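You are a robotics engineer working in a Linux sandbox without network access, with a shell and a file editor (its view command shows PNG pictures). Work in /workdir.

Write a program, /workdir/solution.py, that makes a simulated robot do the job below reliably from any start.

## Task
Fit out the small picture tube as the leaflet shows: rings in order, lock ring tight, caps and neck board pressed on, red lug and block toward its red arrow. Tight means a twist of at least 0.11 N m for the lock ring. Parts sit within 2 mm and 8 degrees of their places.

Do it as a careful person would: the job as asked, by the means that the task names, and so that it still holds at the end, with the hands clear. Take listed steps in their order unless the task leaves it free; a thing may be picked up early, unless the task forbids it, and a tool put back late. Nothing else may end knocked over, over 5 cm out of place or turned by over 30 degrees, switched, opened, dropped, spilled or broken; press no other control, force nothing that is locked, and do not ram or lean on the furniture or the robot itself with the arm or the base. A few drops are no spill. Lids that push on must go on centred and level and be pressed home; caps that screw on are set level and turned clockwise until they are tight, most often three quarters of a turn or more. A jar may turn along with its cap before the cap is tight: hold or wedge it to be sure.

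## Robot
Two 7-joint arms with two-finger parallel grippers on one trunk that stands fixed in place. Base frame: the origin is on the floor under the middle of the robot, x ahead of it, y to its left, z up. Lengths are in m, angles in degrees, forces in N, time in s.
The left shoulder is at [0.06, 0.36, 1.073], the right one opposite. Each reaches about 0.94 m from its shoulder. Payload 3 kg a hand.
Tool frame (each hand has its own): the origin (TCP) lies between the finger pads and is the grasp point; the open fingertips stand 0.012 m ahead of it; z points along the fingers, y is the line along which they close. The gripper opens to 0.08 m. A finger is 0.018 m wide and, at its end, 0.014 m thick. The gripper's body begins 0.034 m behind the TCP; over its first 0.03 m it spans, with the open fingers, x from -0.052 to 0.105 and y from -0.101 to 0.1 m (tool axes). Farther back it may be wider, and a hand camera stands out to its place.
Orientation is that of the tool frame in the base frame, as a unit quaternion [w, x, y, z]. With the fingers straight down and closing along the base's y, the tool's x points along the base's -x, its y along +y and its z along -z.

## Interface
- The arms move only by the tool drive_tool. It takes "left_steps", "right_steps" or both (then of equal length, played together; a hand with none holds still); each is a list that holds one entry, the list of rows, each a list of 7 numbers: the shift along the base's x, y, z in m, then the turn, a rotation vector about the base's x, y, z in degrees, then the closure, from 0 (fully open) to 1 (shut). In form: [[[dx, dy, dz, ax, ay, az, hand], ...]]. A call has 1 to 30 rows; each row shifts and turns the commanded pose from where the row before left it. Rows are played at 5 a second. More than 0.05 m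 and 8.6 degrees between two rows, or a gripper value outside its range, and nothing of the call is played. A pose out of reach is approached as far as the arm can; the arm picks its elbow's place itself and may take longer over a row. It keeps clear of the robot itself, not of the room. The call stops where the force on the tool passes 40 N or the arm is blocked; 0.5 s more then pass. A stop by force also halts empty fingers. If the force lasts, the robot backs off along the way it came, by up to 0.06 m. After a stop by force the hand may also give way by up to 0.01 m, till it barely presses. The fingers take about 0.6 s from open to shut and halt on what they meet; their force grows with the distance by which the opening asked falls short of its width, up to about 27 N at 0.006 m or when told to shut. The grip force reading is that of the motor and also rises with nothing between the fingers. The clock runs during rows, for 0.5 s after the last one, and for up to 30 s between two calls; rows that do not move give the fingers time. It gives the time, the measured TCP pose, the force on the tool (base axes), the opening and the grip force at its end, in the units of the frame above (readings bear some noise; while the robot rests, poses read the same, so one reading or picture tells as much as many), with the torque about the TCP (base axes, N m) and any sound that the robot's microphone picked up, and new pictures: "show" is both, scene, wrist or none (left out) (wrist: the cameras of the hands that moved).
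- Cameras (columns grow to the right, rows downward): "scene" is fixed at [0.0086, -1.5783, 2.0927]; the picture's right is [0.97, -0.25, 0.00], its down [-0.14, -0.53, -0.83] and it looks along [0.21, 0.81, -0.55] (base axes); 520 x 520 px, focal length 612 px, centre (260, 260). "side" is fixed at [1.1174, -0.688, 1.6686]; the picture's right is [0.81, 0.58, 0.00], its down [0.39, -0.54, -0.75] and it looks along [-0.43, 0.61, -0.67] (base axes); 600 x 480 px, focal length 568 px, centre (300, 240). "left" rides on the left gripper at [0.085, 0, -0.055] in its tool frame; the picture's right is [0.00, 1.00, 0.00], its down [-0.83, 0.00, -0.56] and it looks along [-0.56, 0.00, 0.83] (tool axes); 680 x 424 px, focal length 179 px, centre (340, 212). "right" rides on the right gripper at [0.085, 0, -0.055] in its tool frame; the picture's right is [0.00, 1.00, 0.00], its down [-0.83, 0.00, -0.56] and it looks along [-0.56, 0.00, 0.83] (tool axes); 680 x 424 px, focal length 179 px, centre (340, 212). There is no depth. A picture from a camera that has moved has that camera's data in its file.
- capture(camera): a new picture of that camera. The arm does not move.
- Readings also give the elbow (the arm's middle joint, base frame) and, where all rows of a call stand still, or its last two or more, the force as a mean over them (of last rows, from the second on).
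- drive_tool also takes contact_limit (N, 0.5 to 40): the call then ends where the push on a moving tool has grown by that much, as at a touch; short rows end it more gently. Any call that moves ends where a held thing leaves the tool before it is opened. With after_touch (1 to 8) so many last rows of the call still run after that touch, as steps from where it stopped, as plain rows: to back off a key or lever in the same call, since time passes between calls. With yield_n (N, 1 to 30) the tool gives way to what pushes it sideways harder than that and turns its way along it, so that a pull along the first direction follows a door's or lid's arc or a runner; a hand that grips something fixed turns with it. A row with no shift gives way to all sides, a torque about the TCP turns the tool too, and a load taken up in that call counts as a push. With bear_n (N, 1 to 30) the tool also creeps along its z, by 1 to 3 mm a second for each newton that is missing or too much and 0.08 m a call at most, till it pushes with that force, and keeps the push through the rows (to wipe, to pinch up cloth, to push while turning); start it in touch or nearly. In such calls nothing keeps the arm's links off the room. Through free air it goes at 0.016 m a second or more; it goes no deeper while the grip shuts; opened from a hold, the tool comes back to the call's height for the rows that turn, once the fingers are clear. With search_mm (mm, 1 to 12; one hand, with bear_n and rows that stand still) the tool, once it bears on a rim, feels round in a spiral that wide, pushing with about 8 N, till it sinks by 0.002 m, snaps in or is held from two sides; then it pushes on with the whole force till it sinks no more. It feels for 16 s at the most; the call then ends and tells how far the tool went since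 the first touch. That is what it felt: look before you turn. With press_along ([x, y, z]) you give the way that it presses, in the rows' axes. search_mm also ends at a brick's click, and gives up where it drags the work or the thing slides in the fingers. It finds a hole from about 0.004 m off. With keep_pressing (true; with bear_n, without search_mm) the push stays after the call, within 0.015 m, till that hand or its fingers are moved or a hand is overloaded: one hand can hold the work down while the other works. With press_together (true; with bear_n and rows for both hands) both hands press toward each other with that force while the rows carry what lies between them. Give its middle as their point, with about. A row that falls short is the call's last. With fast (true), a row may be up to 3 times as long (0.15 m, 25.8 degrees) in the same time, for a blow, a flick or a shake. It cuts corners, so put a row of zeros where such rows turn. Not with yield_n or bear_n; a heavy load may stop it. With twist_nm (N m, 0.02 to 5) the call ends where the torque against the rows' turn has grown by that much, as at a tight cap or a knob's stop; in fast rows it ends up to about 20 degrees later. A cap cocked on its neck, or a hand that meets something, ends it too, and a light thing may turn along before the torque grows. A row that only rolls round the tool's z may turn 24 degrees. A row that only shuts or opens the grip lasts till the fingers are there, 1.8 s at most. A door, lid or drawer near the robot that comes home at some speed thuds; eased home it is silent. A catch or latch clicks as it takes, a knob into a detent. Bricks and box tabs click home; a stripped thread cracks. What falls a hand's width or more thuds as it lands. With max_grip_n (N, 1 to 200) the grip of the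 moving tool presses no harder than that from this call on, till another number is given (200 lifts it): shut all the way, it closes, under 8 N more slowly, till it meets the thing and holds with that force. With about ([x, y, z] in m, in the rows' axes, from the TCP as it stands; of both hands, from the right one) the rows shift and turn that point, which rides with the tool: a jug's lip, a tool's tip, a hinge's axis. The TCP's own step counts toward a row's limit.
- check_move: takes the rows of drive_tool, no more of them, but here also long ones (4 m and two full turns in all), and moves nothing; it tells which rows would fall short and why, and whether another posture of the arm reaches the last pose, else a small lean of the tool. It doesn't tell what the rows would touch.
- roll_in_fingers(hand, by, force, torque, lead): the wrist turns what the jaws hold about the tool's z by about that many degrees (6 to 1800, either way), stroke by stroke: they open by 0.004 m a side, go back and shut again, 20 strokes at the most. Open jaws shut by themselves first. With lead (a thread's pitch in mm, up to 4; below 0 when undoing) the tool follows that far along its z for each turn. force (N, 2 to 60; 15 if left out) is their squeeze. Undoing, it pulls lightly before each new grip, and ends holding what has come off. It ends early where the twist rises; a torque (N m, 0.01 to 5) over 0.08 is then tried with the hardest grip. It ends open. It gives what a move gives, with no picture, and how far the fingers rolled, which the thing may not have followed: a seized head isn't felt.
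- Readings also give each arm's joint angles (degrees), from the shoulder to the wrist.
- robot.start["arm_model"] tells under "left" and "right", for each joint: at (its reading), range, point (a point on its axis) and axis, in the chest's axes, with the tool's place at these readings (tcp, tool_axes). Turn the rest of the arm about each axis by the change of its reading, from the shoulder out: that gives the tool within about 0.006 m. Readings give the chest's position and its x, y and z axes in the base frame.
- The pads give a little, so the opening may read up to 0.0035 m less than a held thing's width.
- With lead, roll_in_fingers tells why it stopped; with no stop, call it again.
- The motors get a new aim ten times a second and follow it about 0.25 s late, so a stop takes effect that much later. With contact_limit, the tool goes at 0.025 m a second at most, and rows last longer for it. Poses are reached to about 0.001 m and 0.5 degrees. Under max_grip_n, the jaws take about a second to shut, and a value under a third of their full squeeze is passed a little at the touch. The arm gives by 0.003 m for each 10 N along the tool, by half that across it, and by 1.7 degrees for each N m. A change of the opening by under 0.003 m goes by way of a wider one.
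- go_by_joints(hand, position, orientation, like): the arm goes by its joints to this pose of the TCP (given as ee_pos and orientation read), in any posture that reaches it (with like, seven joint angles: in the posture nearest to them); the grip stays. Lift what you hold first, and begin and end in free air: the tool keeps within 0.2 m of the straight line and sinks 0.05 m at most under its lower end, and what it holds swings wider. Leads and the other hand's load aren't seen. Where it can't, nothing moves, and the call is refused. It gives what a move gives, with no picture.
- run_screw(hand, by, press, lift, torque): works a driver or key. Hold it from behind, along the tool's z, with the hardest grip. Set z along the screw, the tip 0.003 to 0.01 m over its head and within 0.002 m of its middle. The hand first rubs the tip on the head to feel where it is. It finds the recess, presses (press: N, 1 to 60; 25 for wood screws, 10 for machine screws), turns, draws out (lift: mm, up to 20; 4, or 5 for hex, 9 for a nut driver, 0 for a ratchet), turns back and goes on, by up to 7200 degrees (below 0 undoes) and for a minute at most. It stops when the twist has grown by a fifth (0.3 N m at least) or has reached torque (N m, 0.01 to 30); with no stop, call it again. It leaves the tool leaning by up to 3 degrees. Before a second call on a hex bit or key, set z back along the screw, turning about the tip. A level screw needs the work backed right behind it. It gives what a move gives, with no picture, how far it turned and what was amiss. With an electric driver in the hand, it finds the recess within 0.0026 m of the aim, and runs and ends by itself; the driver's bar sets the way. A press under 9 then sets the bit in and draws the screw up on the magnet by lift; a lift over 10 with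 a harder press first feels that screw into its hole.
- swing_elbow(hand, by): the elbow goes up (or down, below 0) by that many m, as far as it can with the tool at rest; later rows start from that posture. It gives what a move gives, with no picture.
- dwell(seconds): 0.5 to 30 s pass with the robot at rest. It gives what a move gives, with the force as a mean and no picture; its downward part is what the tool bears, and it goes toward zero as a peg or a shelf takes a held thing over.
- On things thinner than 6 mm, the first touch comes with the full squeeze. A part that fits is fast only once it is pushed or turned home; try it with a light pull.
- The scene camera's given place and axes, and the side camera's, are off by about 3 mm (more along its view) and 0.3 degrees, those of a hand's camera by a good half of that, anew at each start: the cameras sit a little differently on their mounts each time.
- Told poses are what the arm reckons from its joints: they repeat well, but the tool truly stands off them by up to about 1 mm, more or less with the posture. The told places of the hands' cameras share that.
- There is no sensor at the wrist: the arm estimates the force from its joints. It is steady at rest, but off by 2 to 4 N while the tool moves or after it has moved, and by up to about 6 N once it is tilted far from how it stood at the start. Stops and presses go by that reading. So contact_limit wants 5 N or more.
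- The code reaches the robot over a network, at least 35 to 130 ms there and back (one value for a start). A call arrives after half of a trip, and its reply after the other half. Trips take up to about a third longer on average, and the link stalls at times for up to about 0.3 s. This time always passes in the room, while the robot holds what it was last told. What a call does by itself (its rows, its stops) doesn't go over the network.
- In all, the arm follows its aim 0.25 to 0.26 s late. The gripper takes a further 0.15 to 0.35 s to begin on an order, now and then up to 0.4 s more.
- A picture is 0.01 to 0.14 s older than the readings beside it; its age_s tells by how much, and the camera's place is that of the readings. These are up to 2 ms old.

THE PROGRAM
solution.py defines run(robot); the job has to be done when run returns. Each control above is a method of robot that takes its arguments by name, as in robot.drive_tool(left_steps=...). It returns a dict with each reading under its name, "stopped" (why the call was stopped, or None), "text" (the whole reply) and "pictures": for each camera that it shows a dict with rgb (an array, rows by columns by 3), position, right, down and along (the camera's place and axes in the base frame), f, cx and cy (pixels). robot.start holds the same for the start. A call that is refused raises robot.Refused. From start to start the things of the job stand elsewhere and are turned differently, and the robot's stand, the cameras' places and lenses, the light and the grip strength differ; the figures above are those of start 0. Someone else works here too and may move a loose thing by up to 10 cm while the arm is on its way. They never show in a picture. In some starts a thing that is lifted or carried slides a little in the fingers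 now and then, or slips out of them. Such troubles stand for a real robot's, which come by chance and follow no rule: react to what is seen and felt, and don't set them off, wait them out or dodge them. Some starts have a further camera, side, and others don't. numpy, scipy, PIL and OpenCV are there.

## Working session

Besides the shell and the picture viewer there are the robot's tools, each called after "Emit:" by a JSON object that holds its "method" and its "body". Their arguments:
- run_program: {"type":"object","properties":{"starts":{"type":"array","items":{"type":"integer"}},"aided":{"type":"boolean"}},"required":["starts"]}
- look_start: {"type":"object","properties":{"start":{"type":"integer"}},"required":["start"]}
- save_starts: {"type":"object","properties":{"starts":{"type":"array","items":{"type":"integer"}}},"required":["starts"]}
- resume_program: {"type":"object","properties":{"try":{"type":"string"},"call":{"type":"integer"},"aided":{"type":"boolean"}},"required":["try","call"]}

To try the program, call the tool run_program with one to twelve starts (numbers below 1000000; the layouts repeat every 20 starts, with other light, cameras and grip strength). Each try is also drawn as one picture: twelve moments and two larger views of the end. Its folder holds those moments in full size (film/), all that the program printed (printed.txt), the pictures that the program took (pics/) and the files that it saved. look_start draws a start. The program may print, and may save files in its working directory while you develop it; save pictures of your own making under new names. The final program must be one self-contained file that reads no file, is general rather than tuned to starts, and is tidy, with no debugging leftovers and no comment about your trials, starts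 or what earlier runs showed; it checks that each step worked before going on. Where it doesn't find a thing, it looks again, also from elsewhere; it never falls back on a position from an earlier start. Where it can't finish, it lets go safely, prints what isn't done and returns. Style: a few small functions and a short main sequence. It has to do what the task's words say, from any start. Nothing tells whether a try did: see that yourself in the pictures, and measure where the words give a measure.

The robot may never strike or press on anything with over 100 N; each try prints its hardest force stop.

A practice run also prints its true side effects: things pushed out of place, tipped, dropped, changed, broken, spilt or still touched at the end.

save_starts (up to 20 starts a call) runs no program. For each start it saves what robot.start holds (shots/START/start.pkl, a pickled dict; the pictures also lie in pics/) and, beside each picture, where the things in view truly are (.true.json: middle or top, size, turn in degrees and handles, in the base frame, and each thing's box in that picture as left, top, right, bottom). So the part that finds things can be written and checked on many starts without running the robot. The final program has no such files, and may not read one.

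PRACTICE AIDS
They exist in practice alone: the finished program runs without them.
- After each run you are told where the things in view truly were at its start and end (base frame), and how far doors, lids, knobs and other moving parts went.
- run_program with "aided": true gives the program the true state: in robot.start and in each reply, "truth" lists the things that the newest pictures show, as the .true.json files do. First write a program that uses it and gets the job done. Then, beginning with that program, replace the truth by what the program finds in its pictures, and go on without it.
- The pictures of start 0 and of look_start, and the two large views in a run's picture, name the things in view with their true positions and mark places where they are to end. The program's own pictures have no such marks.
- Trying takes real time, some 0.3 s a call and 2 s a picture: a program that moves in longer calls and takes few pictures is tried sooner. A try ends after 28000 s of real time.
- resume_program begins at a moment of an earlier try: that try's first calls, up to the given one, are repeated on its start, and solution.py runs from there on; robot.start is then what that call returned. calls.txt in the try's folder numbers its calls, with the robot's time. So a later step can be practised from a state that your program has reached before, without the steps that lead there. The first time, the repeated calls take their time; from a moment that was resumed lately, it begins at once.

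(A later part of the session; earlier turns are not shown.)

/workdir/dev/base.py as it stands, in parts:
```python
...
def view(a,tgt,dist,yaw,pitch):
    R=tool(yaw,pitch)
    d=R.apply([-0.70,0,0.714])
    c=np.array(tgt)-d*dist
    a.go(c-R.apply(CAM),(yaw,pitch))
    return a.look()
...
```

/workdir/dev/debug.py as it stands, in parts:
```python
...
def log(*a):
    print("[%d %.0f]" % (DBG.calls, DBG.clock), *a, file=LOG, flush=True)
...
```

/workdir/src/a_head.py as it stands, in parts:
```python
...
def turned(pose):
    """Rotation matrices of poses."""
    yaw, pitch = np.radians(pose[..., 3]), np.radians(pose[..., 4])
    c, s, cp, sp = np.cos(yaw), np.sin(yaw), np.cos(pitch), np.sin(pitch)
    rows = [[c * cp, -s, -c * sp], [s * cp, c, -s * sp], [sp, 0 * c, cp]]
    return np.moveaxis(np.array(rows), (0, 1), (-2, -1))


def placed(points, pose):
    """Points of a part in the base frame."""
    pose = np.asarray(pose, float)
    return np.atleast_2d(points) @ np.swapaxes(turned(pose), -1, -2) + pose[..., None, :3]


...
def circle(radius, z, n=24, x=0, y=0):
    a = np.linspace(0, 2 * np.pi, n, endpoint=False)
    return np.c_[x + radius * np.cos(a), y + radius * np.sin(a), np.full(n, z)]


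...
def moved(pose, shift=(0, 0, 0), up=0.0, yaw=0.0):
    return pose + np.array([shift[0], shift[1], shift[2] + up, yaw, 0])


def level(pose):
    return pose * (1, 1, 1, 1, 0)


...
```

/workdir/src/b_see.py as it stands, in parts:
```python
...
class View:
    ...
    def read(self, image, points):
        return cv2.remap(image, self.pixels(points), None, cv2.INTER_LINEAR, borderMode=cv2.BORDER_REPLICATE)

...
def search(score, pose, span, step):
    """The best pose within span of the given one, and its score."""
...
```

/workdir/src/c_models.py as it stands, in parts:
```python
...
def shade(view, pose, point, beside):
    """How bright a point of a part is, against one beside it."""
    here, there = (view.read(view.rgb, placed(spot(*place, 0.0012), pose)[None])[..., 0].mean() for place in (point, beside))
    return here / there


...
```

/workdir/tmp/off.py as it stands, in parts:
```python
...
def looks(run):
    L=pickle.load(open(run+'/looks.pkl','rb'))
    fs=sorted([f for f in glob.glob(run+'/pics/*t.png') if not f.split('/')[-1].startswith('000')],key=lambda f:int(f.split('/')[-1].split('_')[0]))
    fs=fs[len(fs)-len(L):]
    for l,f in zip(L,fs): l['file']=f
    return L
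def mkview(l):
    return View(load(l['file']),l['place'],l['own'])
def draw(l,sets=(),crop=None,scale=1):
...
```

```bash
cd /workdir && cat > tmp/m3.py <<'EOF'
exec(open('/workdir/tmp/off.py').read())
import re
END=np.vstack([circle(r,0,n) for r,n in ((0.001,3),(0.0028,8),(0.0045,12))])[:,[2,0,1]]+(0.0081,0,0.008)
def blot(view,pose):
    light=np.log(view.rgb+7)
    return -search(lambda poses:-view.read(light,placed(END,poses)).std(1).mean(1),pose,(0.002,0.002,0,0,0),(0.001,0.001,1,1,1))[1]
ims=[]
for run in sorted(glob.glob('/workdir/runs/0[12]*_start*')):
    try: L=looks(run); log=open(run+'/log.txt').read().split('\n')
    except Exception: continue
    for i,line in enumerate(log):
        m=re.match(r'\[(\d+) \d+\] mouth (.*)',line)
        if not m or 'own' not in L[0]: continue
        c=int(m.group(1)); ls=[l for l in L if l['call']<=c][-2:]
        f=[x for x in log[:i] if 'fine cap' in x][-1]; p=np.array(re.search(r'fine cap \[(.*?)\]',f).group(1).split(),float)
        out=[]
        for l in ls:
            pose=level(p)
            if (l['place']-p[:3])@turned(pose)[:,0]<0: pose=moved(pose,yaw=180)
            b=blot(mkview(l),pose); out.append(b)
            im=draw(l,[placed(END,pose)],crop=(p[:3]+(0,0,0.008),16),scale=5).resize((150,150)); ImageDraw.Draw(im).text((2,135),'%.3f'%b,fill='white'); ims.append(im)
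        print(run[-11:],c,re.findall(r'(\d\.\d\d)',m.group(2)),np.round(out,3))
W=Image.new('RGB',(150*12,150*((len(ims)+11)//12)))
for k,im in enumerate(ims): W.paste(im,(150*(k%12),150*(k//12)))
W.save('/workdir/tmp/v.png')
EOF
python3 tmp/m3.py
```

```text
/019_start1 130 ['0.39', '0.86'] [0.185 0.041]
/020_start1 166 ['0.39', '0.85'] [0.15  0.039]
020_start16 153 ['0.35', '1.03'] [  nan 0.084]
020_start16 185 ['0.32', '1.01'] [0.203 0.073]
020_start16 217 ['0.29', '0.98'] [0.133 0.084]
020_start16 251 ['0.39', '0.98'] [0.132 0.077]
020_start16 285 ['0.40', '1.05'] [0.142 0.062]
/020_start7 98 ['0.71', '0.39'] [0.089 0.106]
/020_start7 157 ['0.60', '0.40'] [0.106 0.106]
/020_start7 236 ['0.36', '0.72'] [0.129 0.06 ]
/020_start7 295 ['0.78', '0.37'] [0.099 0.12 ]
/020_start7 330 ['0.65', '0.40'] [0.104 0.124]
/020_start7 363 ['0.86', '0.36'] [0.095 0.117]
/020_start7 395 ['0.66', '0.35'] [0.095 0.127]
/020_start7 429 ['0.64', '0.30'] [0.086 0.135]
021_start13 200 ['0.53', '0.43'] [0.101 0.132]
021_start13 242 ['0.45', '0.92'] [0.164 0.067]
022_start27 78 ['0.70', '0.41'] [0.075 0.126]
022_start27 148 ['0.57', '0.49'] [0.094 0.124]
022_start27 191 ['0.46', '0.81'] [0.155 0.053]
022_start27 285 ['0.43', '0.85'] [0.1   0.061]
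022_start33 109 ['0.54', '0.41'] [0.084 0.113]
022_start33 142 ['0.42', '0.72'] [  nan 0.084]
022_start33 255 ['0.74', '0.35'] [0.099 0.122]
022_start33 391 ['0.33', '0.69'] [0.12  0.099]
022_start33 427 ['0.35', '0.71'] [0.122 0.077]
022_start36 155 ['0.45', '0.84'] [  nan 0.113]
022_start36 193 ['0.83'] [  nan 0.072]
022_start37 171 ['1.04', '1.20'] [0.089 0.049]
022_start37 209 ['1.08', '1.04'] [0.102 0.055]
022_start37 243 ['1.08', '0.85'] [0.109 0.054]
022_start37 259 ['0.85', '0.66'] [0.043 0.068]
022_start37 276 ['1.06', '1.23'] [0.113 0.042]
022_start37 295 ['0.91', '0.95'] [0.112 0.086]
022_start37 322 ['1.04', '1.06'] [0.118 0.1  ]
022_start37 377 ['0.88', '1.15'] [0.121 0.062]
022_start37 414 ['0.77', '0.32'] [0.066 0.164]
022_start37 469 ['0.50', '0.72'] [0.145 0.039]
022_start37 511 ['0.52', '0.76'] [0.122 0.06 ]
022_start37 585 ['0.86', '1.16'] [0.113 0.06 ]
022_start37 604 ['1.08', '1.13'] [0.123 0.064]
022_start37 640 ['0.88', '1.06'] [0.121 0.048]
022_start37 661 ['1.08', '1.09'] [0.115 0.101]
022_start37 684 ['0.91', '1.22'] [0.11  0.066]
022_start37 703 ['1.08', '1.19'] [0.116 0.108]
022_start37 741 ['0.54', '0.44'] [0.121 0.108]
022_start37 781 ['0.56', '0.88'] [0.118 0.06 ]
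022_start37 846 ['0.37', '0.47'] [0.137 0.151]
022_start37 897 ['0.39', '0.35'] [0.168 0.296]
022_start37 919 ['0.38', '0.40'] [0.308 0.188]
022_start37 943 ['0.41', '0.28'] [0.182 0.223]
022_start37 990 ['0.42', '0.23'] [0.146 0.229]
022_start37 1038 ['0.92', '0.25'] [0.05  0.283]
022_start37 1060 ['0.61', '0.47'] [0.085 0.149]
022_start37 1082 ['0.95', '0.49'] [0.052 0.228]
025_start41 233 ['0.61', '0.61'] [0.081 0.061]
025_start41 384 ['0.46', '0.49'] [0.107 0.135]
025_start41 489 ['0.64', '0.67'] [0.082 0.097]
025_start41 582 ['0.45', '0.57'] [0.086 0.174]
025_start57 109 ['0.63', '0.85'] [0.132 0.048]
025_start57 233 ['0.55', '0.89'] [0.124 0.051]
```

View /workdir/tmp/v.png

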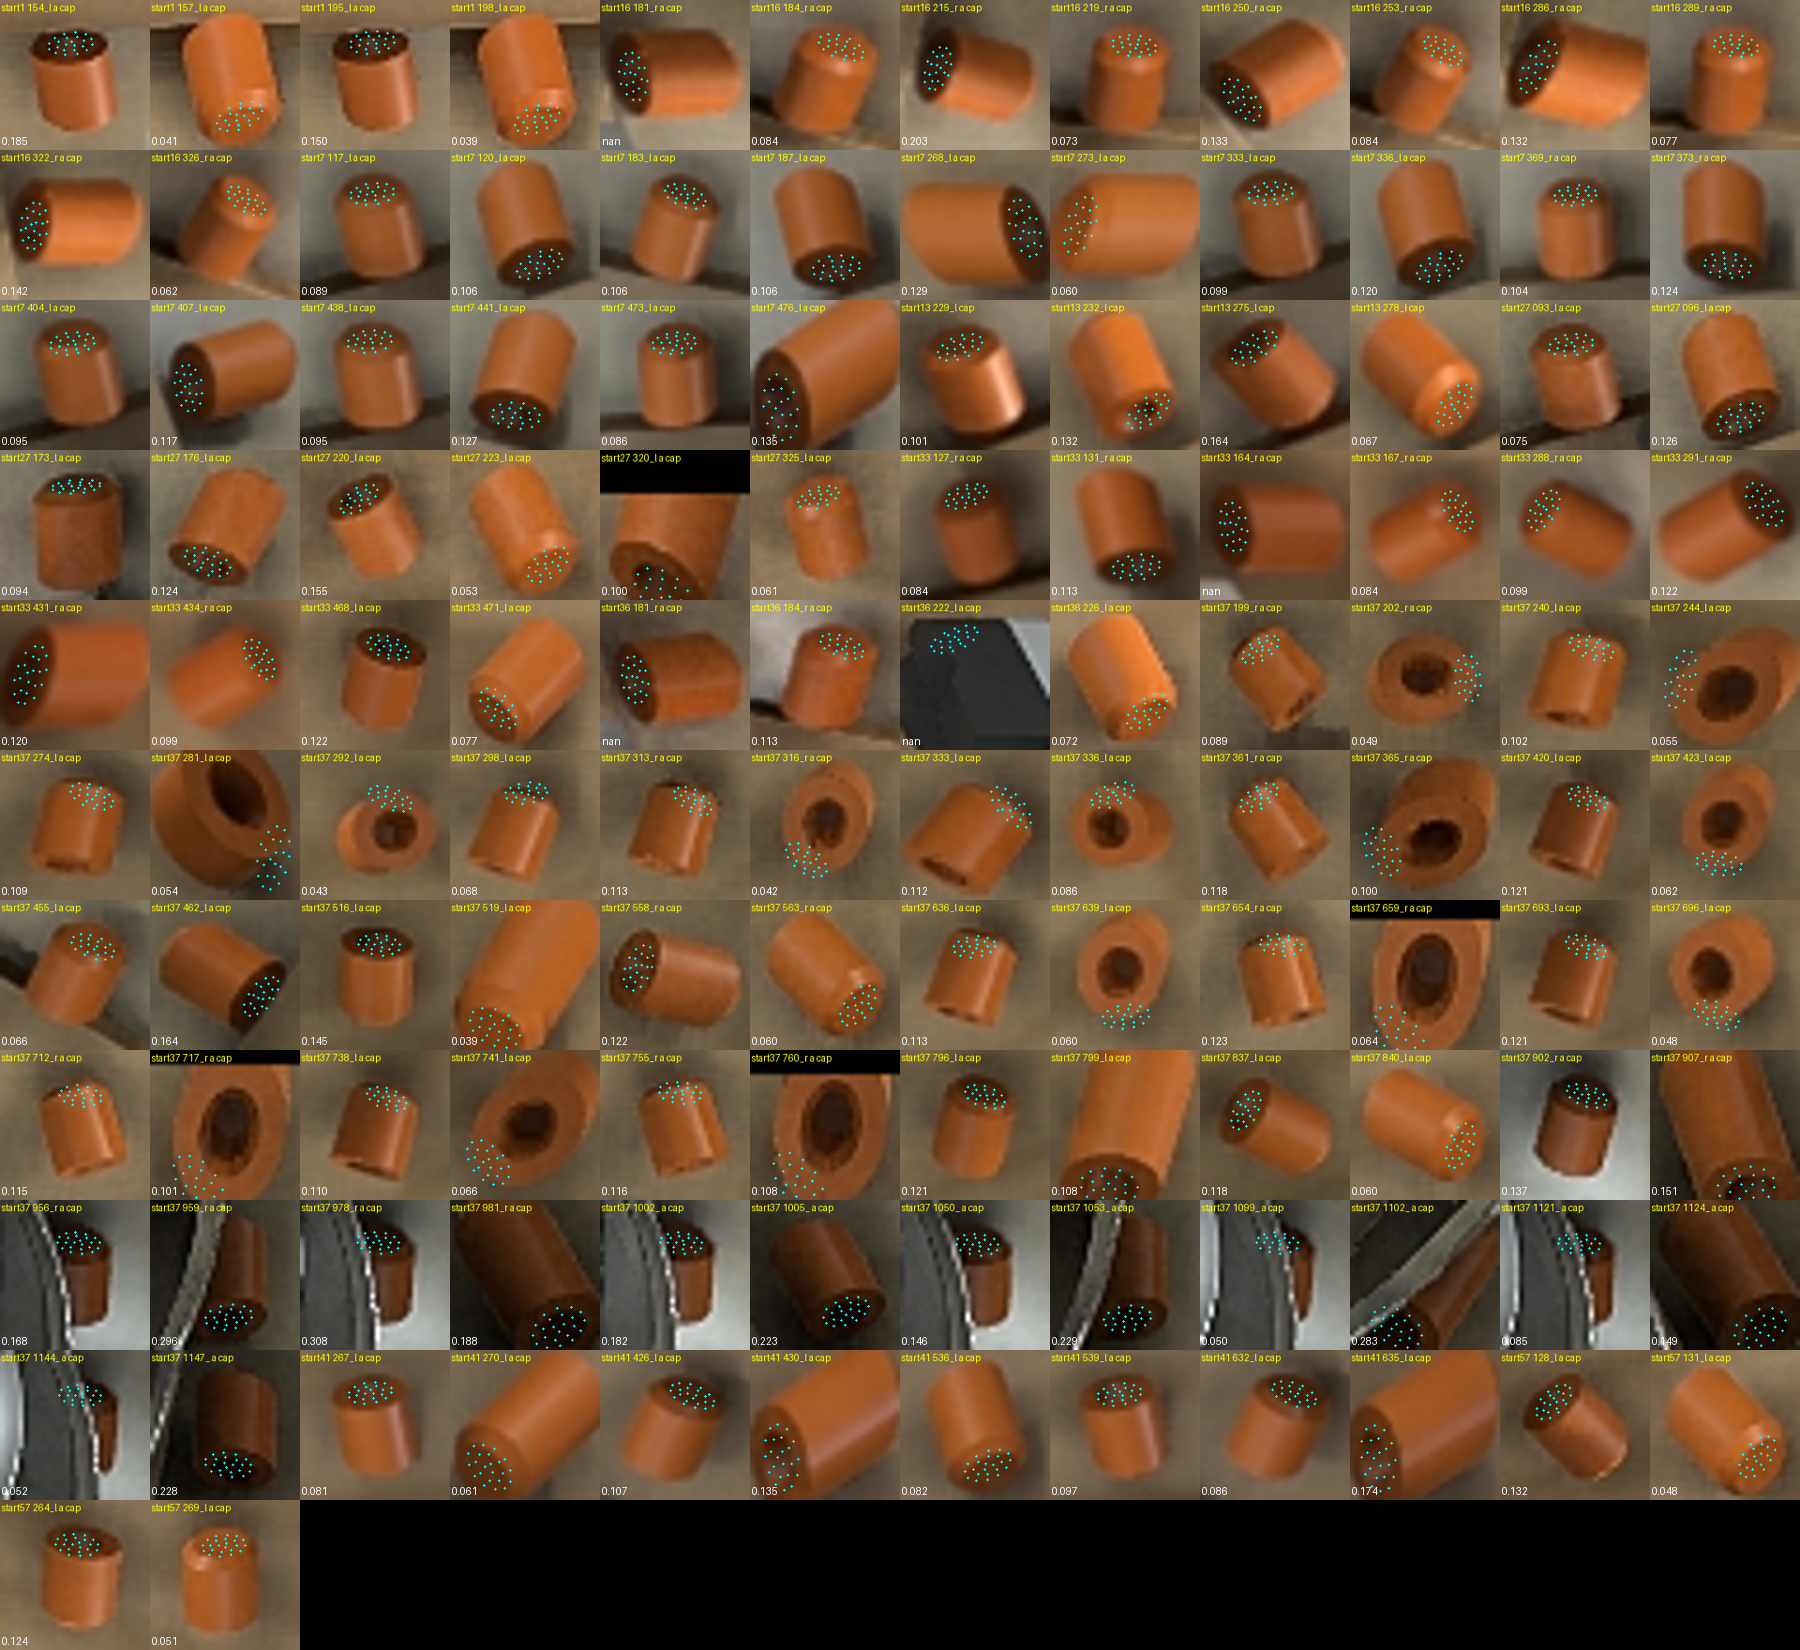

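```bash
cd /workdir && cat > tmp/m4.py <<'EOF'
exec(open('/workdir/tmp/off.py').read())
import re
P=[]
for run in sorted(glob.glob('/workdir/runs/0[12]*_start*')):
    try: L=looks(run); log=open(run+'/log.txt').read().split('\n')
    except Exception: continue
    for i,line in enumerate(log):
        m=re.match(r'\[(\d+) \d+\] mouth (.*)',line)
        if not m or 'own' not in L[0]: continue
        c=int(m.group(1)); s=run.split('start')[1]
        if s=='37' and c not in (414,469,511,781) or (s,c)==('36',193): continue
        ls=[l for l in L if l['call']<=c][-2:]
        f=[x for x in log[:i] if 'fine cap' in x][-1]; p=np.array(re.search(r'fine cap \[(.*?)\]',f).group(1).split(),float)
        sh=[float(x) for x in re.findall(r'(\d\.\d+)',m.group(2))]
        mouth={('41',233):0,('41',384):1,('41',489):1,('41',582):1}.get((s,c),int(sh[1]<sh[0]))
        pair=[]
        for l in ls:
            pose=level(p)
            if (l['place']-p[:3])@turned(pose)[:,0]<0: pose=moved(pose,yaw=180)
            pair.append((mkview(l),pose))
        P.append((s,c,pair[mouth],pair[1-mouth]))
def blot(view,pose,R,z):
    END=np.vstack([circle(r*R,0,n) for r,n in ((0.25,3),(0.62,8),(1,12))])[:,[2,0,1]]+(0.0081,0,0.008)
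    light=np.log(view.rgb+7)
    return -search(lambda poses:-np.nan_to_num(view.read(light,placed(END,poses)).std(1).mean(1),nan=1),pose,(0.002,0.002,z,0,0),(0.001,0.001,0.001,1,1))[1]
for R in (0.003,0.0037,0.0045):
    b=np.array([[blot(*x,R,0) for x in p[2:]] for p in P]); sh=np.array([[shade(*x,(0.0085,0,0.010),(0,0,0.016)) for x in p[2:]] for p in P])
    for name,v in (('blot',b),('blot/shade',b/sh)):
        r=np.log(v[:,0]/v[:,1]); k=np.argsort(r)[:6]; print(R,name,len(P),[(P[i][0],P[i][1],round(r[i],2)) for i in k],'median %.2f'%np.nanmedian(r))
EOF
python3 tmp/m4.py 2>&1 | sed 's/np.float..//g'
```

```text
0.003 blot 37 [('27', 148, (0.16)), ('33', 109, (0.38)), ('7', 157, (0.38)), ('7', 98, (0.41)), ('7', 295, (0.51)), ('33', 255, (0.54))] median 0.94
0.003 blot/shade 37 [('27', 148, (0.29)), ('41', 384, (0.6)), ('33', 109, (0.64)), ('41', 489, (0.65)), ('41', 582, (0.79)), ('7', 157, (0.8))] median 1.48
0.0037 blot 37 [('27', 148, (0.11)), ('33', 255, (0.29)), ('7', 157, (0.32)), ('33', 391, (0.32)), ('7', 295, (0.33)), ('7', 98, (0.37))] median 0.76
0.0037 blot/shade 37 [('27', 148, (0.24)), ('41', 489, (0.45)), ('41', 384, (0.46)), ('41', 582, (0.53)), ('13', 200, (0.6)), ('33', 109, (0.66))] median 1.40
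0.0045 blot 37 [('7', 157, (0.01)), ('41', 489, (0.17)), ('7', 98, (0.18)), ('7', 330, (0.18)), ('7', 295, (0.2)), ('33', 391, (0.2))] median 0.48
0.0045 blot/shade 37 [('41', 489, (0.14)), ('41', 384, (0.16)), ('41', 233, (0.27)), ('27', 148, (0.41)), ('7', 157, (0.42)), ('41', 582, (0.47))] median 1.10
```

```bash
cd /workdir; wc -l src/*.py; cat src/a_head.py src/b_see.py
```

```text
  105 src/a_head.py
  105 src/b_see.py
  140 src/c_models.py
  228 src/d_hand.py
  128 src/e_plan.py
  313 src/f_job.py
  375 src/g_steps.py
   35 src/h_main.py
 1429 total
"""Fits out the small picture tube: coil, caps, yoke, rings, lock ring and neck board.

A part's pose is (x, y, z, yaw, pitch), with z at its underside. The tool's pose has the
same form; at a pitch below 0 the camera leads and looks down past the fingers.
"""
import itertools
from functools import partial
from types import SimpleNamespace

import cv2
import numpy as np
from scipy.spatial.transform import Rotation

TABLE, BOARD = 0.900, 0.908
NECK_TOP, SLEEVE_TOP, COLLAR_TOP = 1.162, 1.117, 1.080
COIL_SEAT, CAP_SEAT, YOKE_SEAT = 0.960, 0.968, 1.022
RING_REST, PEG_TOP, OVER_NECK = 0.918, 0.922, NECK_TOP + 0.012
LOCK_REST, LOCK_GRIP, LUG_TOP, LUG_RADIUS = 1.110, 1.1125, 1.033, 0.055
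FREE_THREAD = 1000  # degrees that the lock ring turns before it nears the stack
POSTS = np.array([(x, y, 0) for x in (-0.119, 0.119) for y in (-0.095, 0.095)])
RING_ORDER = ["purple", "purple", "grey", "green", "green", "grey", "blue", "blue", "black"]


class Trouble(Exception):
    """A step did not work out."""


# ---------------------------------------------------------------- geometry

def wrap(angle, period=360):
    return (angle + period / 2) % period - period / 2


def heading(vector):
    return np.degrees(np.arctan2(vector[..., 1], vector[..., 0]))


def apart(one, other):
    return np.linalg.norm(one[:2] - other[:2])


def unit(vectors):
    return vectors / np.linalg.norm(vectors, axis=-1, keepdims=True)


def turned(pose):
    """Rotation matrices of poses."""
    yaw, pitch = np.radians(pose[..., 3]), np.radians(pose[..., 4])
    c, s, cp, sp = np.cos(yaw), np.sin(yaw), np.cos(pitch), np.sin(pitch)
    rows = [[c * cp, -s, -c * sp], [s * cp, c, -s * sp], [sp, 0 * c, cp]]
    return np.moveaxis(np.array(rows), (0, 1), (-2, -1))


def placed(points, pose):
    """Points of a part in the base frame."""
    pose = np.asarray(pose, float)
    return np.atleast_2d(points) @ np.swapaxes(turned(pose), -1, -2) + pose[..., None, :3]


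def on_tool(points, pose):
    """Points of the tool frame in the base frame."""
    return placed(np.multiply(points, (-1, 1, -1)), pose)


def circle(radius, z, n=24, x=0, y=0):
    a = np.linspace(0, 2 * np.pi, n, endpoint=False)
    return np.c_[x + radius * np.cos(a), y + radius * np.sin(a), np.full(n, z)]


def frame(half_x, half_y, z, n=7, share=0.7):
    """Points along the four sides of a rectangle, short of its corners."""
    t = np.linspace(-share, share, n)
    return np.array([(u * half_x, v * half_y, z) for s in (-1, 1) for a in t for u, v in ((a, s), (s, a))])


def lattice(*axes):
    return np.stack(np.meshgrid(*axes, indexing="ij"), -1).reshape(-1, len(axes))


def moved(pose, shift=(0, 0, 0), up=0.0, yaw=0.0):
    return pose + np.array([shift[0], shift[1], shift[2] + up, yaw, 0])


def level(pose):
    return pose * (1, 1, 1, 1, 0)


def backed(poses, distance, up=0.0):
    """Poses shifted along their yaw, which takes a tool away from its camera's side."""
    return moved(poses, up=up) + distance * turned(level(poses))[..., 0] @ np.eye(3, 5)


def combined(parts, hold):
    """Tool poses that hold level parts at the given poses; hold is the tool's pose in the part's frame."""
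    parts = np.asarray(parts, float)
    return np.concatenate([placed(hold[:3], parts)[..., 0, :], parts[..., 3:] + hold[3:]], -1)


def all_round(pose, step=15):
    return np.array([moved(pose, yaw=yaw) for yaw in np.arange(0, 360, step)])


def seen_from(part, tool):
    """The hold that the tool has on the part."""
    return np.r_[(tool - part)[:3] @ turned(part), (tool - part)[3:]]


# ---------------------------------------------------------------- seeing

HUES = {  # log(red / green), log(blue / green); then their spreads
    "purple": ((0.35, 0.45), (0.17, 0.22)), "blue": ((-0.28, 0.42), (0.22, 0.22)),
    "green": ((-0.42, -0.40), (0.24, 0.22)), "orange": ((0.62, -0.78), (0.20, 0.28)),
    "red": ((0.85, -0.12), (0.28, 0.18)),
}


def ramp(value, low, high):
    return np.clip((value - low) / (high - low), 0, 1)


def colour_maps(rgb):
    """How well each pixel matches each colour. Shades of grey are told by their surroundings."""
    def tone(image):
        red, green, blue = np.log(image + 7.0).transpose(2, 0, 1)
        return np.dstack([red - green, blue - green]), (red + green + blue) / 3
    (hue, light), (hue_around, light_around) = tone(rgb), tone(cv2.medianBlur(np.uint8(rgb), 51))
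    maps = {name: np.exp(-0.5 * (((hue - mean) / spread) ** 2).sum(2)) for name, (mean, spread) in HUES.items()}
    cooler, aside = ((hue - hue_around) @ way for way in ((-0.45, 0.89), (0.89, 0.45)))
    pale = ramp(cooler, 0.02, 0.12) * ramp(cooler, 0.6, 0.4) * np.exp(-50 * aside ** 2)
    maps["grey"] = pale * ramp(light - light_around, -0.8, -0.4)
    maps["white"] = ramp(light - light_around, 0.1, 0.45)
    maps["black"] = ramp(light - light_around, -0.3, -0.9)
    coolness = hue[..., 1] - hue[..., 0]
    maps["dark"] = ramp(light - np.median(light[:260, 150:530]), 0, -0.5)
    maps["cool"] = ramp(coolness - np.percentile(coolness[:260, 150:530], 30), 0.05, 0.3)
    return {name: np.float32(image) for name, image in maps.items()}


class View:
    """A picture of a hand camera that can be read at points in space, except behind the hand's own parts."""

    def __init__(self, picture, place, own_parts=()):
        self.place = place
        self.axes = np.array([picture[k] for k in ("right", "down", "along")])
        self.f, self.centre = picture["f"], np.array([picture["cx"], picture["cy"]]) - 0.5
        self.rgb = cv2.GaussianBlur(np.float32(picture["rgb"]), (0, 0), 0.7)
        self.maps = colour_maps(self.rgb)
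        for corners in own_parts:
            outline = cv2.convexHull(np.int32(self.pixels(corners)))
            cv2.fillConvexPoly(self.rgb, outline, [np.nan] * 3)
            for image in self.maps.values():
                cv2.fillConvexPoly(image, outline, 0)

    def pixels(self, points):
        local = np.float32((points - self.place) @ self.axes.T)
        return np.float32(self.centre + self.f * local[..., :2] / np.maximum(local[..., 2:], 1e-3))

    def read(self, image, points):
        return cv2.remap(image, self.pixels(points), None, cv2.INTER_LINEAR, borderMode=cv2.BORDER_REPLICATE)

    def on_plane(self, point, height):
        """Where the line of sight through the point is at that height."""
        return self.place + (point - self.place) * (height - self.place[2]) / (point[2] - self.place[2])


def colour_score(views, cues):
    """How well a part matches at poses; a cue is a colour, points that have it and points that lack it."""
    def share(colour, points, poses):
        return np.mean([view.read(view.maps[colour], placed(points, poses)).mean(1) for view in views], 0)
    return lambda poses: np.exp(np.mean([np.log(np.maximum(share(colour, has, poses) - share(colour, lacks, poses), 0.02))
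                                         for colour, has, lacks in cues], 0))


def contrast(view, inner, outer):
    a, b = view.read(view.rgb, inner), view.read(view.rgb, outer)
    return np.nan_to_num(np.tanh(2 * np.linalg.norm(a - b, axis=2) / (a + b + 50).mean(2))).mean(1)


def edge_score(views, edges):
    """How much contrast there is across the (inner, outer) point pairs of a part at poses."""
    inner, outer = (np.vstack(side) for side in zip(*edges))
    return lambda poses: np.mean([contrast(view, placed(inner, poses), placed(outer, poses)) for view in views], 0)


def search(score, pose, span, step):
    """The best pose within span of the given one, and its score."""
    span, step = np.array(span, float), np.array(step, float)
    for _ in range(6):
        grid = pose + lattice(*[d * np.arange(-round(s / d), round(s / d) + 1) for s, d in zip(span, step)])
        scores = np.concatenate([score(part) for part in np.array_split(grid, len(grid) // 4000 + 1)])
        pose, span, step = grid[scores.argmax()], step * (span > 0), step / 2
    return pose, scores.max()


def rim(radius, z, width=0.0007, **where):
    return circle(radius - width, z, **where), circle(radius + width, z, **where)


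def near_rim(radius, z, n):
    """The half of a rim that faces along x."""
    return [points[points[:, 0] > 0.0001] for points in rim(radius, z, n=n)]


def flanks(radius, low, high, n, width=0.0007):
    """The two sides of an upright cylinder that is seen from along x."""
    return [lattice([0], (-r, r), np.linspace(low, high, n)) for r in (radius - width, radius + width)]


def border(half_x, half_y, z, width=0.0015, **how):
    return frame(half_x - width, half_y - width, z, **how), frame(half_x + width, half_y + width, z, **how)
```

```bash
cd /workdir; cat src/c_models.py src/d_hand.py
```

```text
def spot(x, y, z, radius=0.002):
    return circle(radius, z, 4, x, y)


RINGS = ("purple", "green", "blue", "grey", "black")
BAND = np.vstack([circle(0.0165, 0.003, 12), circle(0.0190, 0.003, 12)])
WIRE = frame(0.118, 0.094, 0.004, 4)
EYELETS = np.vstack([circle(0.0065, 0.007, 4, x, y) for x, y, _ in POSTS])
AROUND_TUBE = frame(0.155, 0.131, 0, 2)
ARROW = [("red", spot(0, -0.066, 0.086, 0.003), spot(0, -0.066, 0.086, 0.02))]
LUG = [("red", spot(0, -0.055, 0.010), lattice((-0.014, 0.014), [-0.055], [0.010]))]
LOOKS = {  # cues, height at rest, grid step, span of yaw, step of yaw, least score
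    "tube": ([("dark", frame(0.098, 0.074, 0.062, 2), AROUND_TUBE), ("cool", frame(0.126, 0.102, 0.028, 3), AROUND_TUBE),
              ("white", circle(0.004, 0.262, 4), circle(0.025, 0.262, 6))], TABLE, 0.008, 90, 12, 0.55),
    "coil": ([("black", WIRE, frame(0.106, 0.082, 0.004, 2)), ("black", WIRE, frame(0.130, 0.106, 0.004, 2)),
              ("white", EYELETS, frame(0.106, 0.082, 0.004, 2))], BOARD, 0.005, 90, 4, 0.35),
    "yoke": ([("orange", circle(0.041, 0.010), circle(0.060, 0, 12)),
              ("white", circle(0.012, 0.093, 8), circle(0.062, 0, 12))], BOARD, 0.005, 0, 1, 0.25),
    "board": ([("green", frame(0.024, 0.024, 0.016, 3, 1), frame(0.036, 0.036, 0.016, 3)),
               ("green", frame(0.024, 0.024, 0.016, 3, 1), lattice((-0.01, 0, 0.01), [0], [0.029])),
               ("red", spot(0, -0.021, 0.022), spot(0, 0.021, 0.016))], BOARD, 0.005, 180, 15, 0.32),
    "cap": ([("orange", circle(0.0035, 0.008, 8), circle(0.019, 0.008, 12))], TABLE, 0.004, 0, 1, 0.3),
    **{colour: ([(colour, BAND, circle(0.007, 0.003, 8)), (colour, BAND, circle(0.027, 0.003, 12))],
                RING_REST, 0.003, 0, 1, 0.6 if colour == "grey" else 0.45) for colour in RINGS},
}
GIRTH = {"tube": 0.11, "coil": 0, "yoke": 0.055, "board": 0.035, "cap": 0.022}


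def thickness(colour):
    return 0.011 if colour == "black" else 0.003


def spot_part(view, kind, near, radius, known):
    """The pose of a part within radius of near that is none of the known ones, or None."""
    cues, height, step, yaw_span, yaw_step, least = LOOKS[kind]
    match, height = colour_score([view], cues), near[2] if len(near) > 2 else height
    taken = [(view.on_plane(part.pose[:3], height), GIRTH.get(part.kind, 0.02)) for part in known
             if kind != "coil" and (kind in RINGS or part.kind not in RINGS)]

    def score(poses):
        free = [np.linalg.norm(poses[:, :3] - place, axis=1) > girth for place, girth in taken]
        return match(poses) * np.all(free, axis=0)
    pose, best = search(score, np.array([*near[:2], height, 0, 0]),
                        (radius, radius, 0, yaw_span, 0), (step, step, 1, yaw_step, 1))
    debug_fit("spot", kind, pose, best)  #dbg
    return pose if best > least else None


def funnel(grown):
    """The outline of the tube's funnel, a superellipse."""
    ring = circle(1, 0, 40)
    size = (abs(ring[:, 0] / 0.1112) ** 4.32 + abs(ring[:, 1] / 0.0872) ** 4.32) ** (-1 / 4.32)
    return ring * (size + grown)[:, None] + (0, 0, 0.05)


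NECK_TOP_CUES, NECK_RIM = [("white", circle(0.005, 0.262, 8), circle(0.0105, 0.255, 12))], [rim(0.0076, 0.261)]
YOKE_RIM_CUES = [("orange", circle(0.041, 0.132), circle(0.054, 0.122)),
                 ("white", circle(0.0478, 0.125, 36), circle(0.054, 0.122))]
YOKE_RIM = [rim(0.0462, 0.126, n=48)]
EDGES = {
    "tube": [*NECK_RIM, (funnel(-0.0015), funnel(0.0015)), border(0.137, 0.113, 0.026)],
    "coil": [rim(radius, 0.0075, n=12, x=x, y=y) for x, y, _ in POSTS for radius in (0.004, 0.009)],
    "yoke": [rim(0.0462, 0.004), rim(0.0278, 0.048), rim(0.0105, 0.096)],
    "board": [border(0.028, 0.028, 0.016, 0.0008), border(0.015, 0.006, 0.029, 0.0008, n=3)],
    **{colour: [rim(0.021, 0.003), rim(0.0145, 0.003)] for colour in RINGS},
    "black": [rim(0.0207, 0.011), rim(0.0130, 0.004)],
}
PIN_EDGES = [rim(0.003, 0.012, n=12), flanks(0.003, 0.002, 0.010, 4), near_rim(0.0038, -0.0005, 12),
             rim(0.009, -0.0005), flanks(0.009, -0.007, -0.002, 3), near_rim(0.009, -0.008, 16)]
EYELET_TOP = np.delete(circle(0.0065, -0.0005, 12), (5, 6, 7), 0)
PIN_SHAFT = np.vstack([spot(0, 0, z, 0.0015) for z in (0.002, 0.006, 0.010)])
TABS = np.array([(x, y, 0.003) for x in (-0.027, -0.024, 0.024, 0.027) for y in (-0.001, 0.001)])


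def outline_score(views, colour, height, *radii):
    """How well a cylinder's outline matches at poses; a radius below 0 is that of its bore."""
    def score(poses):
        axis, total = turned(poses)[:, None, :, 2], 0
        for view, radius in itertools.product(views, radii):
            outward = Rotation.align_vectors([poses[0, :3] - view.place], [(0, 0, 1)])[0].apply(circle(1, 0, 20))
            along = (axis * outward).sum(2, keepdims=True)
            end = poses[:, None, :3] + height / 2 * (np.tanh(7 * along) * axis + (0, 0, 1))
            edge = end + radius * unit(outward - along * axis)
            for reach in (0.0008, 0.002):
                inner, outer = (view.read(view.maps[colour], edge + side * reach * outward) for side in (-1, 1))
                total = total + (np.sqrt(inner) - np.sqrt(outer)).mean(1)
        return total / len(views) / len(radii) / 2
    return score


def cap_score(views):
    """How well a cap matches at poses; at a pitch of 90 it lies, with its mouth along the yaw."""
    return outline_score(views, "orange", 0.0162, 0.0078)


def best_yaw(views, cues, pose, span=180, step=3):
    return search(colour_score(views, cues), pose, (0, 0, 0, span, 0), (1, 1, 1, step, 1))


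def shade(view, pose, point, beside):
    """How bright a point of a part is, against one beside it."""
    here, there = (view.read(view.rgb, placed(spot(*place, 0.0012), pose)[None])[..., 0].mean() for place in (point, beside))
    return here / there


def fit_stray(views, colour, rough):
    """The pose of a ring that may lie at any height and lean, from views all round it, and how well they bear it out."""
    outline = outline_score(views, colour, thickness(colour), 0.021, -0.0145)
    pose, _ = search(colour_score(views, LOOKS[colour][0]), rough * (1, 1, 1, 0, 0),
                     (0.02, 0.02, 0.024, 0, 0), (0.004, 0.004, 0.004, 1, 1))
    flat, leaning = (search(outline, pose, (0.002, 0.002, 0.006, 2 * lean, lean), (0.002, 0.002, 0.002, 20, 8))
                     for lean in (0, 48))
    debug_fit("stray", colour, *(flat if flat[1] > 0.85 * leaning[1] else leaning))  #dbg
    return flat if flat[1] > 0.85 * leaning[1] else leaning


def refine(views, kind, rough):
    """The exact pose of a part that the first view showed at about rough, and how well the last view bears it out."""
    fits = []
    for height in {TABLE, BOARD, RING_REST if kind in RINGS else PEG_TOP if kind == "cap" else rough[2]}:
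        start = np.array([*views[0].on_plane(rough[:3], height), *rough[3:]])
        if kind == "cap":
            fits += [search(cap_score(views), start * (1, 1, 1, 0, 0) + (0, 0, 0, 0, pitch),
                            (0.004, 0.004, 0, pitch, 0), (0.002, 0.002, 1, 15, 1)) for pitch in (0, 90)]
        else:
            fits.append(search(edge_score(views, EDGES[kind]), start,
                               (0.005, 0.005, 0, {"coil": 2, "board": 8}.get(kind, 0), 0), (0.001, 0.001, 1, 1, 1)))
    debug_fits(fits)  #dbg
    pose, _ = max(fits, key=lambda fit: fit[1])
    last = cap_score(views[-1:]) if kind == "cap" else edge_score(views[-1:], EDGES[kind])
    pose, score = search(last, pose, (0.001, 0.001, 0, 0, 0), (0.0005, 0.0005, 1, 1, 1))
    if kind == "yoke":
        pose, _ = best_yaw(views, LUG, pose)
    if kind == "cap" and not pose[4]:
        log("top", shade(views[-1], pose, (0, 0, 0.017), (0.0055, 0, 0.017)))  #dbg
        pose[4] = 180 * (shade(views[-1], pose, (0, 0, 0.017), (0.0055, 0, 0.017)) < 0.6)
    debug_fit("fine", kind, pose, score)  #dbg
    return pose, score


# ---------------------------------------------------------------- the hands

DOWN = Rotation.from_euler("y", 180, degrees=True)
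CAMERA, CAMERA_DOWN = (0.085, 0, -0.055), (-0.83, 0, -0.56)
HAND_BODY = np.vstack([  # balls: x, y, z, radius
    lattice((-0.012, 0.012), np.linspace(-0.09, 0.09, 9), (-0.045, -0.07, -0.095), [0.011]),
    lattice([-0.042], (-0.008, 0.008), (-0.053, -0.08), [0.011]),
    lattice((0.075, 0.105), (-0.015, 0.015), (-0.053, -0.075), [0.012]),
    lattice([0], [0], np.linspace(-0.26, -0.11, 6), [0.05]),
    lattice([-0.045], (-0.045, 0.045), [-0.135], [0.03])])


def hand_balls(gap):
    """Balls that fill the hand, in the tool frame, with the fingers gap apart."""
    profile = ((0.003, 0.009), (0.011, 0.009), (0.003, -0.006), (0.015, -0.008), (0.024, -0.028))
    fingers = [(x, side * (gap / 2 + y), z, 0.003) for x in (-0.006, 0.006) for side in (-1, 1) for y, z in profile]
    return np.vstack([fingers, HAND_BODY])


def in_view(gap):
    """Corners of the two fingers and of the palm, which hide a part of the hand's pictures."""
    y = gap / 2
    finger = np.vstack([lattice((-0.009, 0.009), (y, y + 0.016), (-0.005, 0.012)),
                        lattice((-0.008, 0.012), (y + 0.006, y + 0.031), [-0.035])])
    return [finger, finger * (1, -1, 1), lattice((-0.02, 0.02), (-0.11, 0.11), (-0.0346, -0.06))]


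def between(start, end, stride=0.04, turn=7.5):
    """Poses from just after start to end, no further apart than one row may go."""
    change = end - start
    count = int(max(np.linalg.norm(change[:3]) / stride, np.linalg.norm(change[3:]) / turn)) + 1
    return np.linspace(start, end, count + 1)[1:]


def rotation_at(pose):
    return Rotation.from_matrix(turned(pose)) * DOWN


class Hand:
    """One arm with its gripper and its camera."""

    def __init__(self, robot, name):
        self.robot, self.name, self.side = robot, name, 1 if name == "left" else -1
        self.shoulder = robot.start["chest position"] + np.array([0.06, 0.36 * self.side, 0])
        self.reply, self.closure = robot.start, 0.0
        self.aim, self.aim_rotation = self.pose, self.rotation
        self.camera = self.calibrate(robot.start["pictures"][name])

    def read(self, what):
        return np.array(self.reply[f"{self.name}_{what}"])

    @property
    def rotation(self):
        return Rotation.from_quat(np.roll(self.read("orientation"), -1))

    @property
    def pose(self):
        yaw, dip, _ = (self.rotation * DOWN).as_euler("ZYX", degrees=True)
        return self.unwound(np.array([*self.read("ee_pos"), yaw, -dip]))

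    def at(self, points):
        return self.read("ee_pos") + self.rotation.apply(points)

    def calibrate(self, picture):
        """Where the camera sits on the tool, going by where it shows the rims of the finger pads."""
        view = View(picture, self.at(CAMERA))
        y = self.read("finger_gap") / 2 + 0.0091
        seam = np.vstack([lattice([0.009], [y], np.linspace(-0.0023, 0.0107, 8)),
                          lattice(np.linspace(-0.007, 0.007, 8), [y], [-0.0043])])
        pad, finger = (self.at(np.vstack([side, side * (1, -1, 1)])) for side in (seam - (0, 0.0006, 0), seam + (0, 0.0006, 0)))
        grey = view.rgb.mean(2)
        shift, _ = search(lambda d: (view.read(grey, finger - d[:, None]) - view.read(grey, pad - d[:, None])).mean(1),
                          np.zeros(3), [0.007] * 3, [0.0008] * 3)
        return CAMERA + self.rotation.inv().apply(shift)

    def call(self, control, **arguments):
        try:
            self.reply = getattr(self.robot, control)(**arguments)
        except self.robot.Refused as refusal:
            raise Trouble(f"the robot refused: {refusal}")
        debug_reply(self, control, arguments)  #dbg

    def look(self):
        self.call("dwell", seconds=0.5)
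        reply = self.robot.capture(camera=self.name)
        debug_look(self, reply)  #dbg
        return View(reply["pictures"][self.name], self.at(self.camera), map(self.at, in_view(self.read("finger_gap"))))

    def force(self):
        self.call("dwell", seconds=1.5)
        return self.read("ft_force")

    def forearm(self, poses, slope=0.0, swivel=0.0):
        """Points in the wrist and the forearm at poses. The forearm slopes down from the elbow and bulges to the right."""
        along = -turned(poses)[..., 2]
        flange = poses[..., :3] - 0.207 * along
        forward = unit(flange - self.shoulder)
        forward = unit(forward + swivel * np.cross((0, 0, 1), forward) - np.multiply.outer(slope, (0, 0, 1)))
        right = unit(np.cross(along, forward))
        wrist = flange - 0.088 * np.cross(right, along)
        return np.stack([wrist, wrist + 0.075 * right, wrist + 0.06 * right - 0.1 * forward, wrist - 0.2 * forward], -2)

    def stretch(self, poses):
        return np.linalg.norm(self.forearm(poses)[..., 0, :] - self.shoulder, axis=-1)

    def roll(self, poses):
        """How far the last joint is from the middle of its range at poses."""
        return wrap(poses[..., 3] - heading(poses[..., :3] - self.shoulder) + 47 * self.side)

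    def unwound(self, pose):
        yaw = heading(pose[:3] - self.shoulder) - 47 * self.side + self.roll(pose)
        return np.array([*pose[:3], yaw, pose[4]])

    def strain(self, poses):
        """A cost of poses that passes 1 at the ends of the arm's range."""
        stretch = self.stretch(poses)
        excess = [(stretch - 0.64) / 0.08, (stretch - 0.69) / 0.012, (0.38 - stretch) / 0.08, (abs(self.roll(poses)) - 115) / 30]
        return (np.maximum(excess, 0) ** 4).sum(0) + 0.1 * stretch

    def in_reach(self, poses):
        """The poses, drawn toward the shoulder as far as need be."""
        inward = (self.shoulder - poses[:, :3]) @ np.eye(3, 5) * (1, 1, 0, 0, 0)
        for _ in range(5):
            poses = poses + 1.3 * inward * np.maximum(self.stretch(poses) - 0.705, 0)[:, None]
        return poses

    def drive(self, poses, **options):
        """Plays the poses as rows, and tells whether the hand was stopped."""
        for first in range(0, len(poses), 30):
            chunk = np.array([self.aim, *poses[first:first + 30]])
            rotations = Rotation.concatenate([self.aim_rotation, rotation_at(chunk[1:])])
            turns = (rotations[1:] * rotations[:-1].inv()).as_rotvec(degrees=True)
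            rows = np.c_[np.diff(chunk[:, :3], axis=0), turns, np.full(len(turns), self.closure)]
            self.call("drive_tool", **{self.name + "_steps": [rows.tolist()]}, **options)
            stopped, text = self.reply["stopped"], self.reply["text"]
            self.aim, self.aim_rotation = self.unwound(chunk[-1]), rotations[-1]
            short = "out of reach" in text and np.any(abs(self.pose - self.aim) > (0.003, 0.003, 0.003, 3, 3))
            if stopped or short or "bear_n" in options:
                self.aim, self.aim_rotation = self.pose, self.rotation
            leant = "leant on" in text and "snap" not in text and chunk[-1, 2] < chunk[0, 2] - 0.002
            for happened, what in ((stopped and "left the tool" in stopped, "it slipped out of the fingers"),
                                   (leant, "the arm came down on something"), (short, "a pose was out of reach")):
                if happened:
                    raise Trouble(what)
            if stopped:
                return True
        return False

    def go(self, *poses):
        """Moves through the poses in free air."""
        corners = [self.aim, *map(self.unwound, poses)]
        if self.drive(self.in_reach(np.vstack([between(*leg) for leg in zip(corners, corners[1:])]))):
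            raise Trouble("the hand met something")

    def settle(self, pose):
        """Moves to the pose and takes out what is left of the error."""
        self.go(pose)
        goal = self.unwound(pose)
        for _ in range(2):
            error = (goal - self.pose)[:3]
            if np.linalg.norm(error) > 0.0005:
                self.aim = moved(goal, -0.8 * error)
                self.drive([goal])

    def feel(self, pose, limit=6, stride=0.005):
        """Moves slowly to the pose, and tells whether it touched something first."""
        return self.drive(between(self.aim, self.unwound(pose), stride, 3), contact_limit=limit)

    def untwist(self):
        """Goes by the joints out of a posture that rows can't undo: a wound-up shoulder or a straight elbow."""
        joints = self.read("joint angles")
        wound_up, straight = abs(joints[[0, 2]]).max() > 95, joints[3] < 33
        if wound_up or straight:
            pose = self.in_reach(moved(self.aim, up=0.05)[None])[0]
            if not straight:
                self.go(pose)
            self.call("go_by_joints", hand=self.name, position=pose[:3].tolist(), like=[0, 0, 0, *joints[3:].tolist()],
                      orientation=np.roll(rotation_at(pose).as_quat(), 1).tolist())
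            self.aim, self.aim_rotation = self.pose, self.rotation

    def travel(self, pose, hanging=0.0):
        """Moves up, across above the tube's neck, and down; a load hangs that far below the tool."""
        def high(end):
            balls = hand_balls(0)
            drop = end[2] - (on_tool(balls[:, :3], end)[:, 2] - balls[:, 3]).min()
            return np.array([*end[:2], max(end[2], NECK_TOP + 0.025 + max(drop, hanging)), *end[3:]])
        if self.read("joint angles")[3] < 33:
            self.untwist()
        self.go(high(self.aim))
        self.untwist()
        self.go(high(pose))
        self.untwist()
        self.go(pose)

    def grip(self, gap, force=200):
        """Sets the fingers gap apart; 0 shuts them."""
        self.closure = 1 - gap / 0.08
        self.drive([self.aim] * 2, max_grip_n=force)

    def holds(self):
        """Shuts the fingers, and tells whether there is something between them."""
        self.grip(0)
        return self.read("finger_gap") > 0.002

    def press(self, force):
        """Feels for the hole under the held part, pushes the part down it, and tells whether it snapped in."""
        self.drive([self.aim] * 10, bear_n=force, search_mm=4, press_along=[0, 0, -1])
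        return "snap" in self.reply["text"]

    def lower(self, height, slack=0.004):
        """Lowers the tool to the height, feeling for the way wherever the held part catches; tells whether it got there."""
        start = self.pose
        for _ in range(3):
            if self.pose[2] > height + slack:
                self.feel(np.r_[self.aim[:2], height, self.aim[3:]], 7)
            if self.pose[2] > height + slack:
                self.press(8)
            if apart(self.pose, start) > 0.01:
                return False
        return self.pose[2] <= height + slack

    def park(self):
        place = self.shoulder + (0.3, 0.15 * self.side, 0.18)
        if np.linalg.norm(self.aim[:3] - place) > 0.06:
            yaw = heading(place - self.shoulder) - 47 * self.side + np.clip(self.roll(self.aim), -100, 100)
            self.travel(np.array([*place, yaw, 0]))
```

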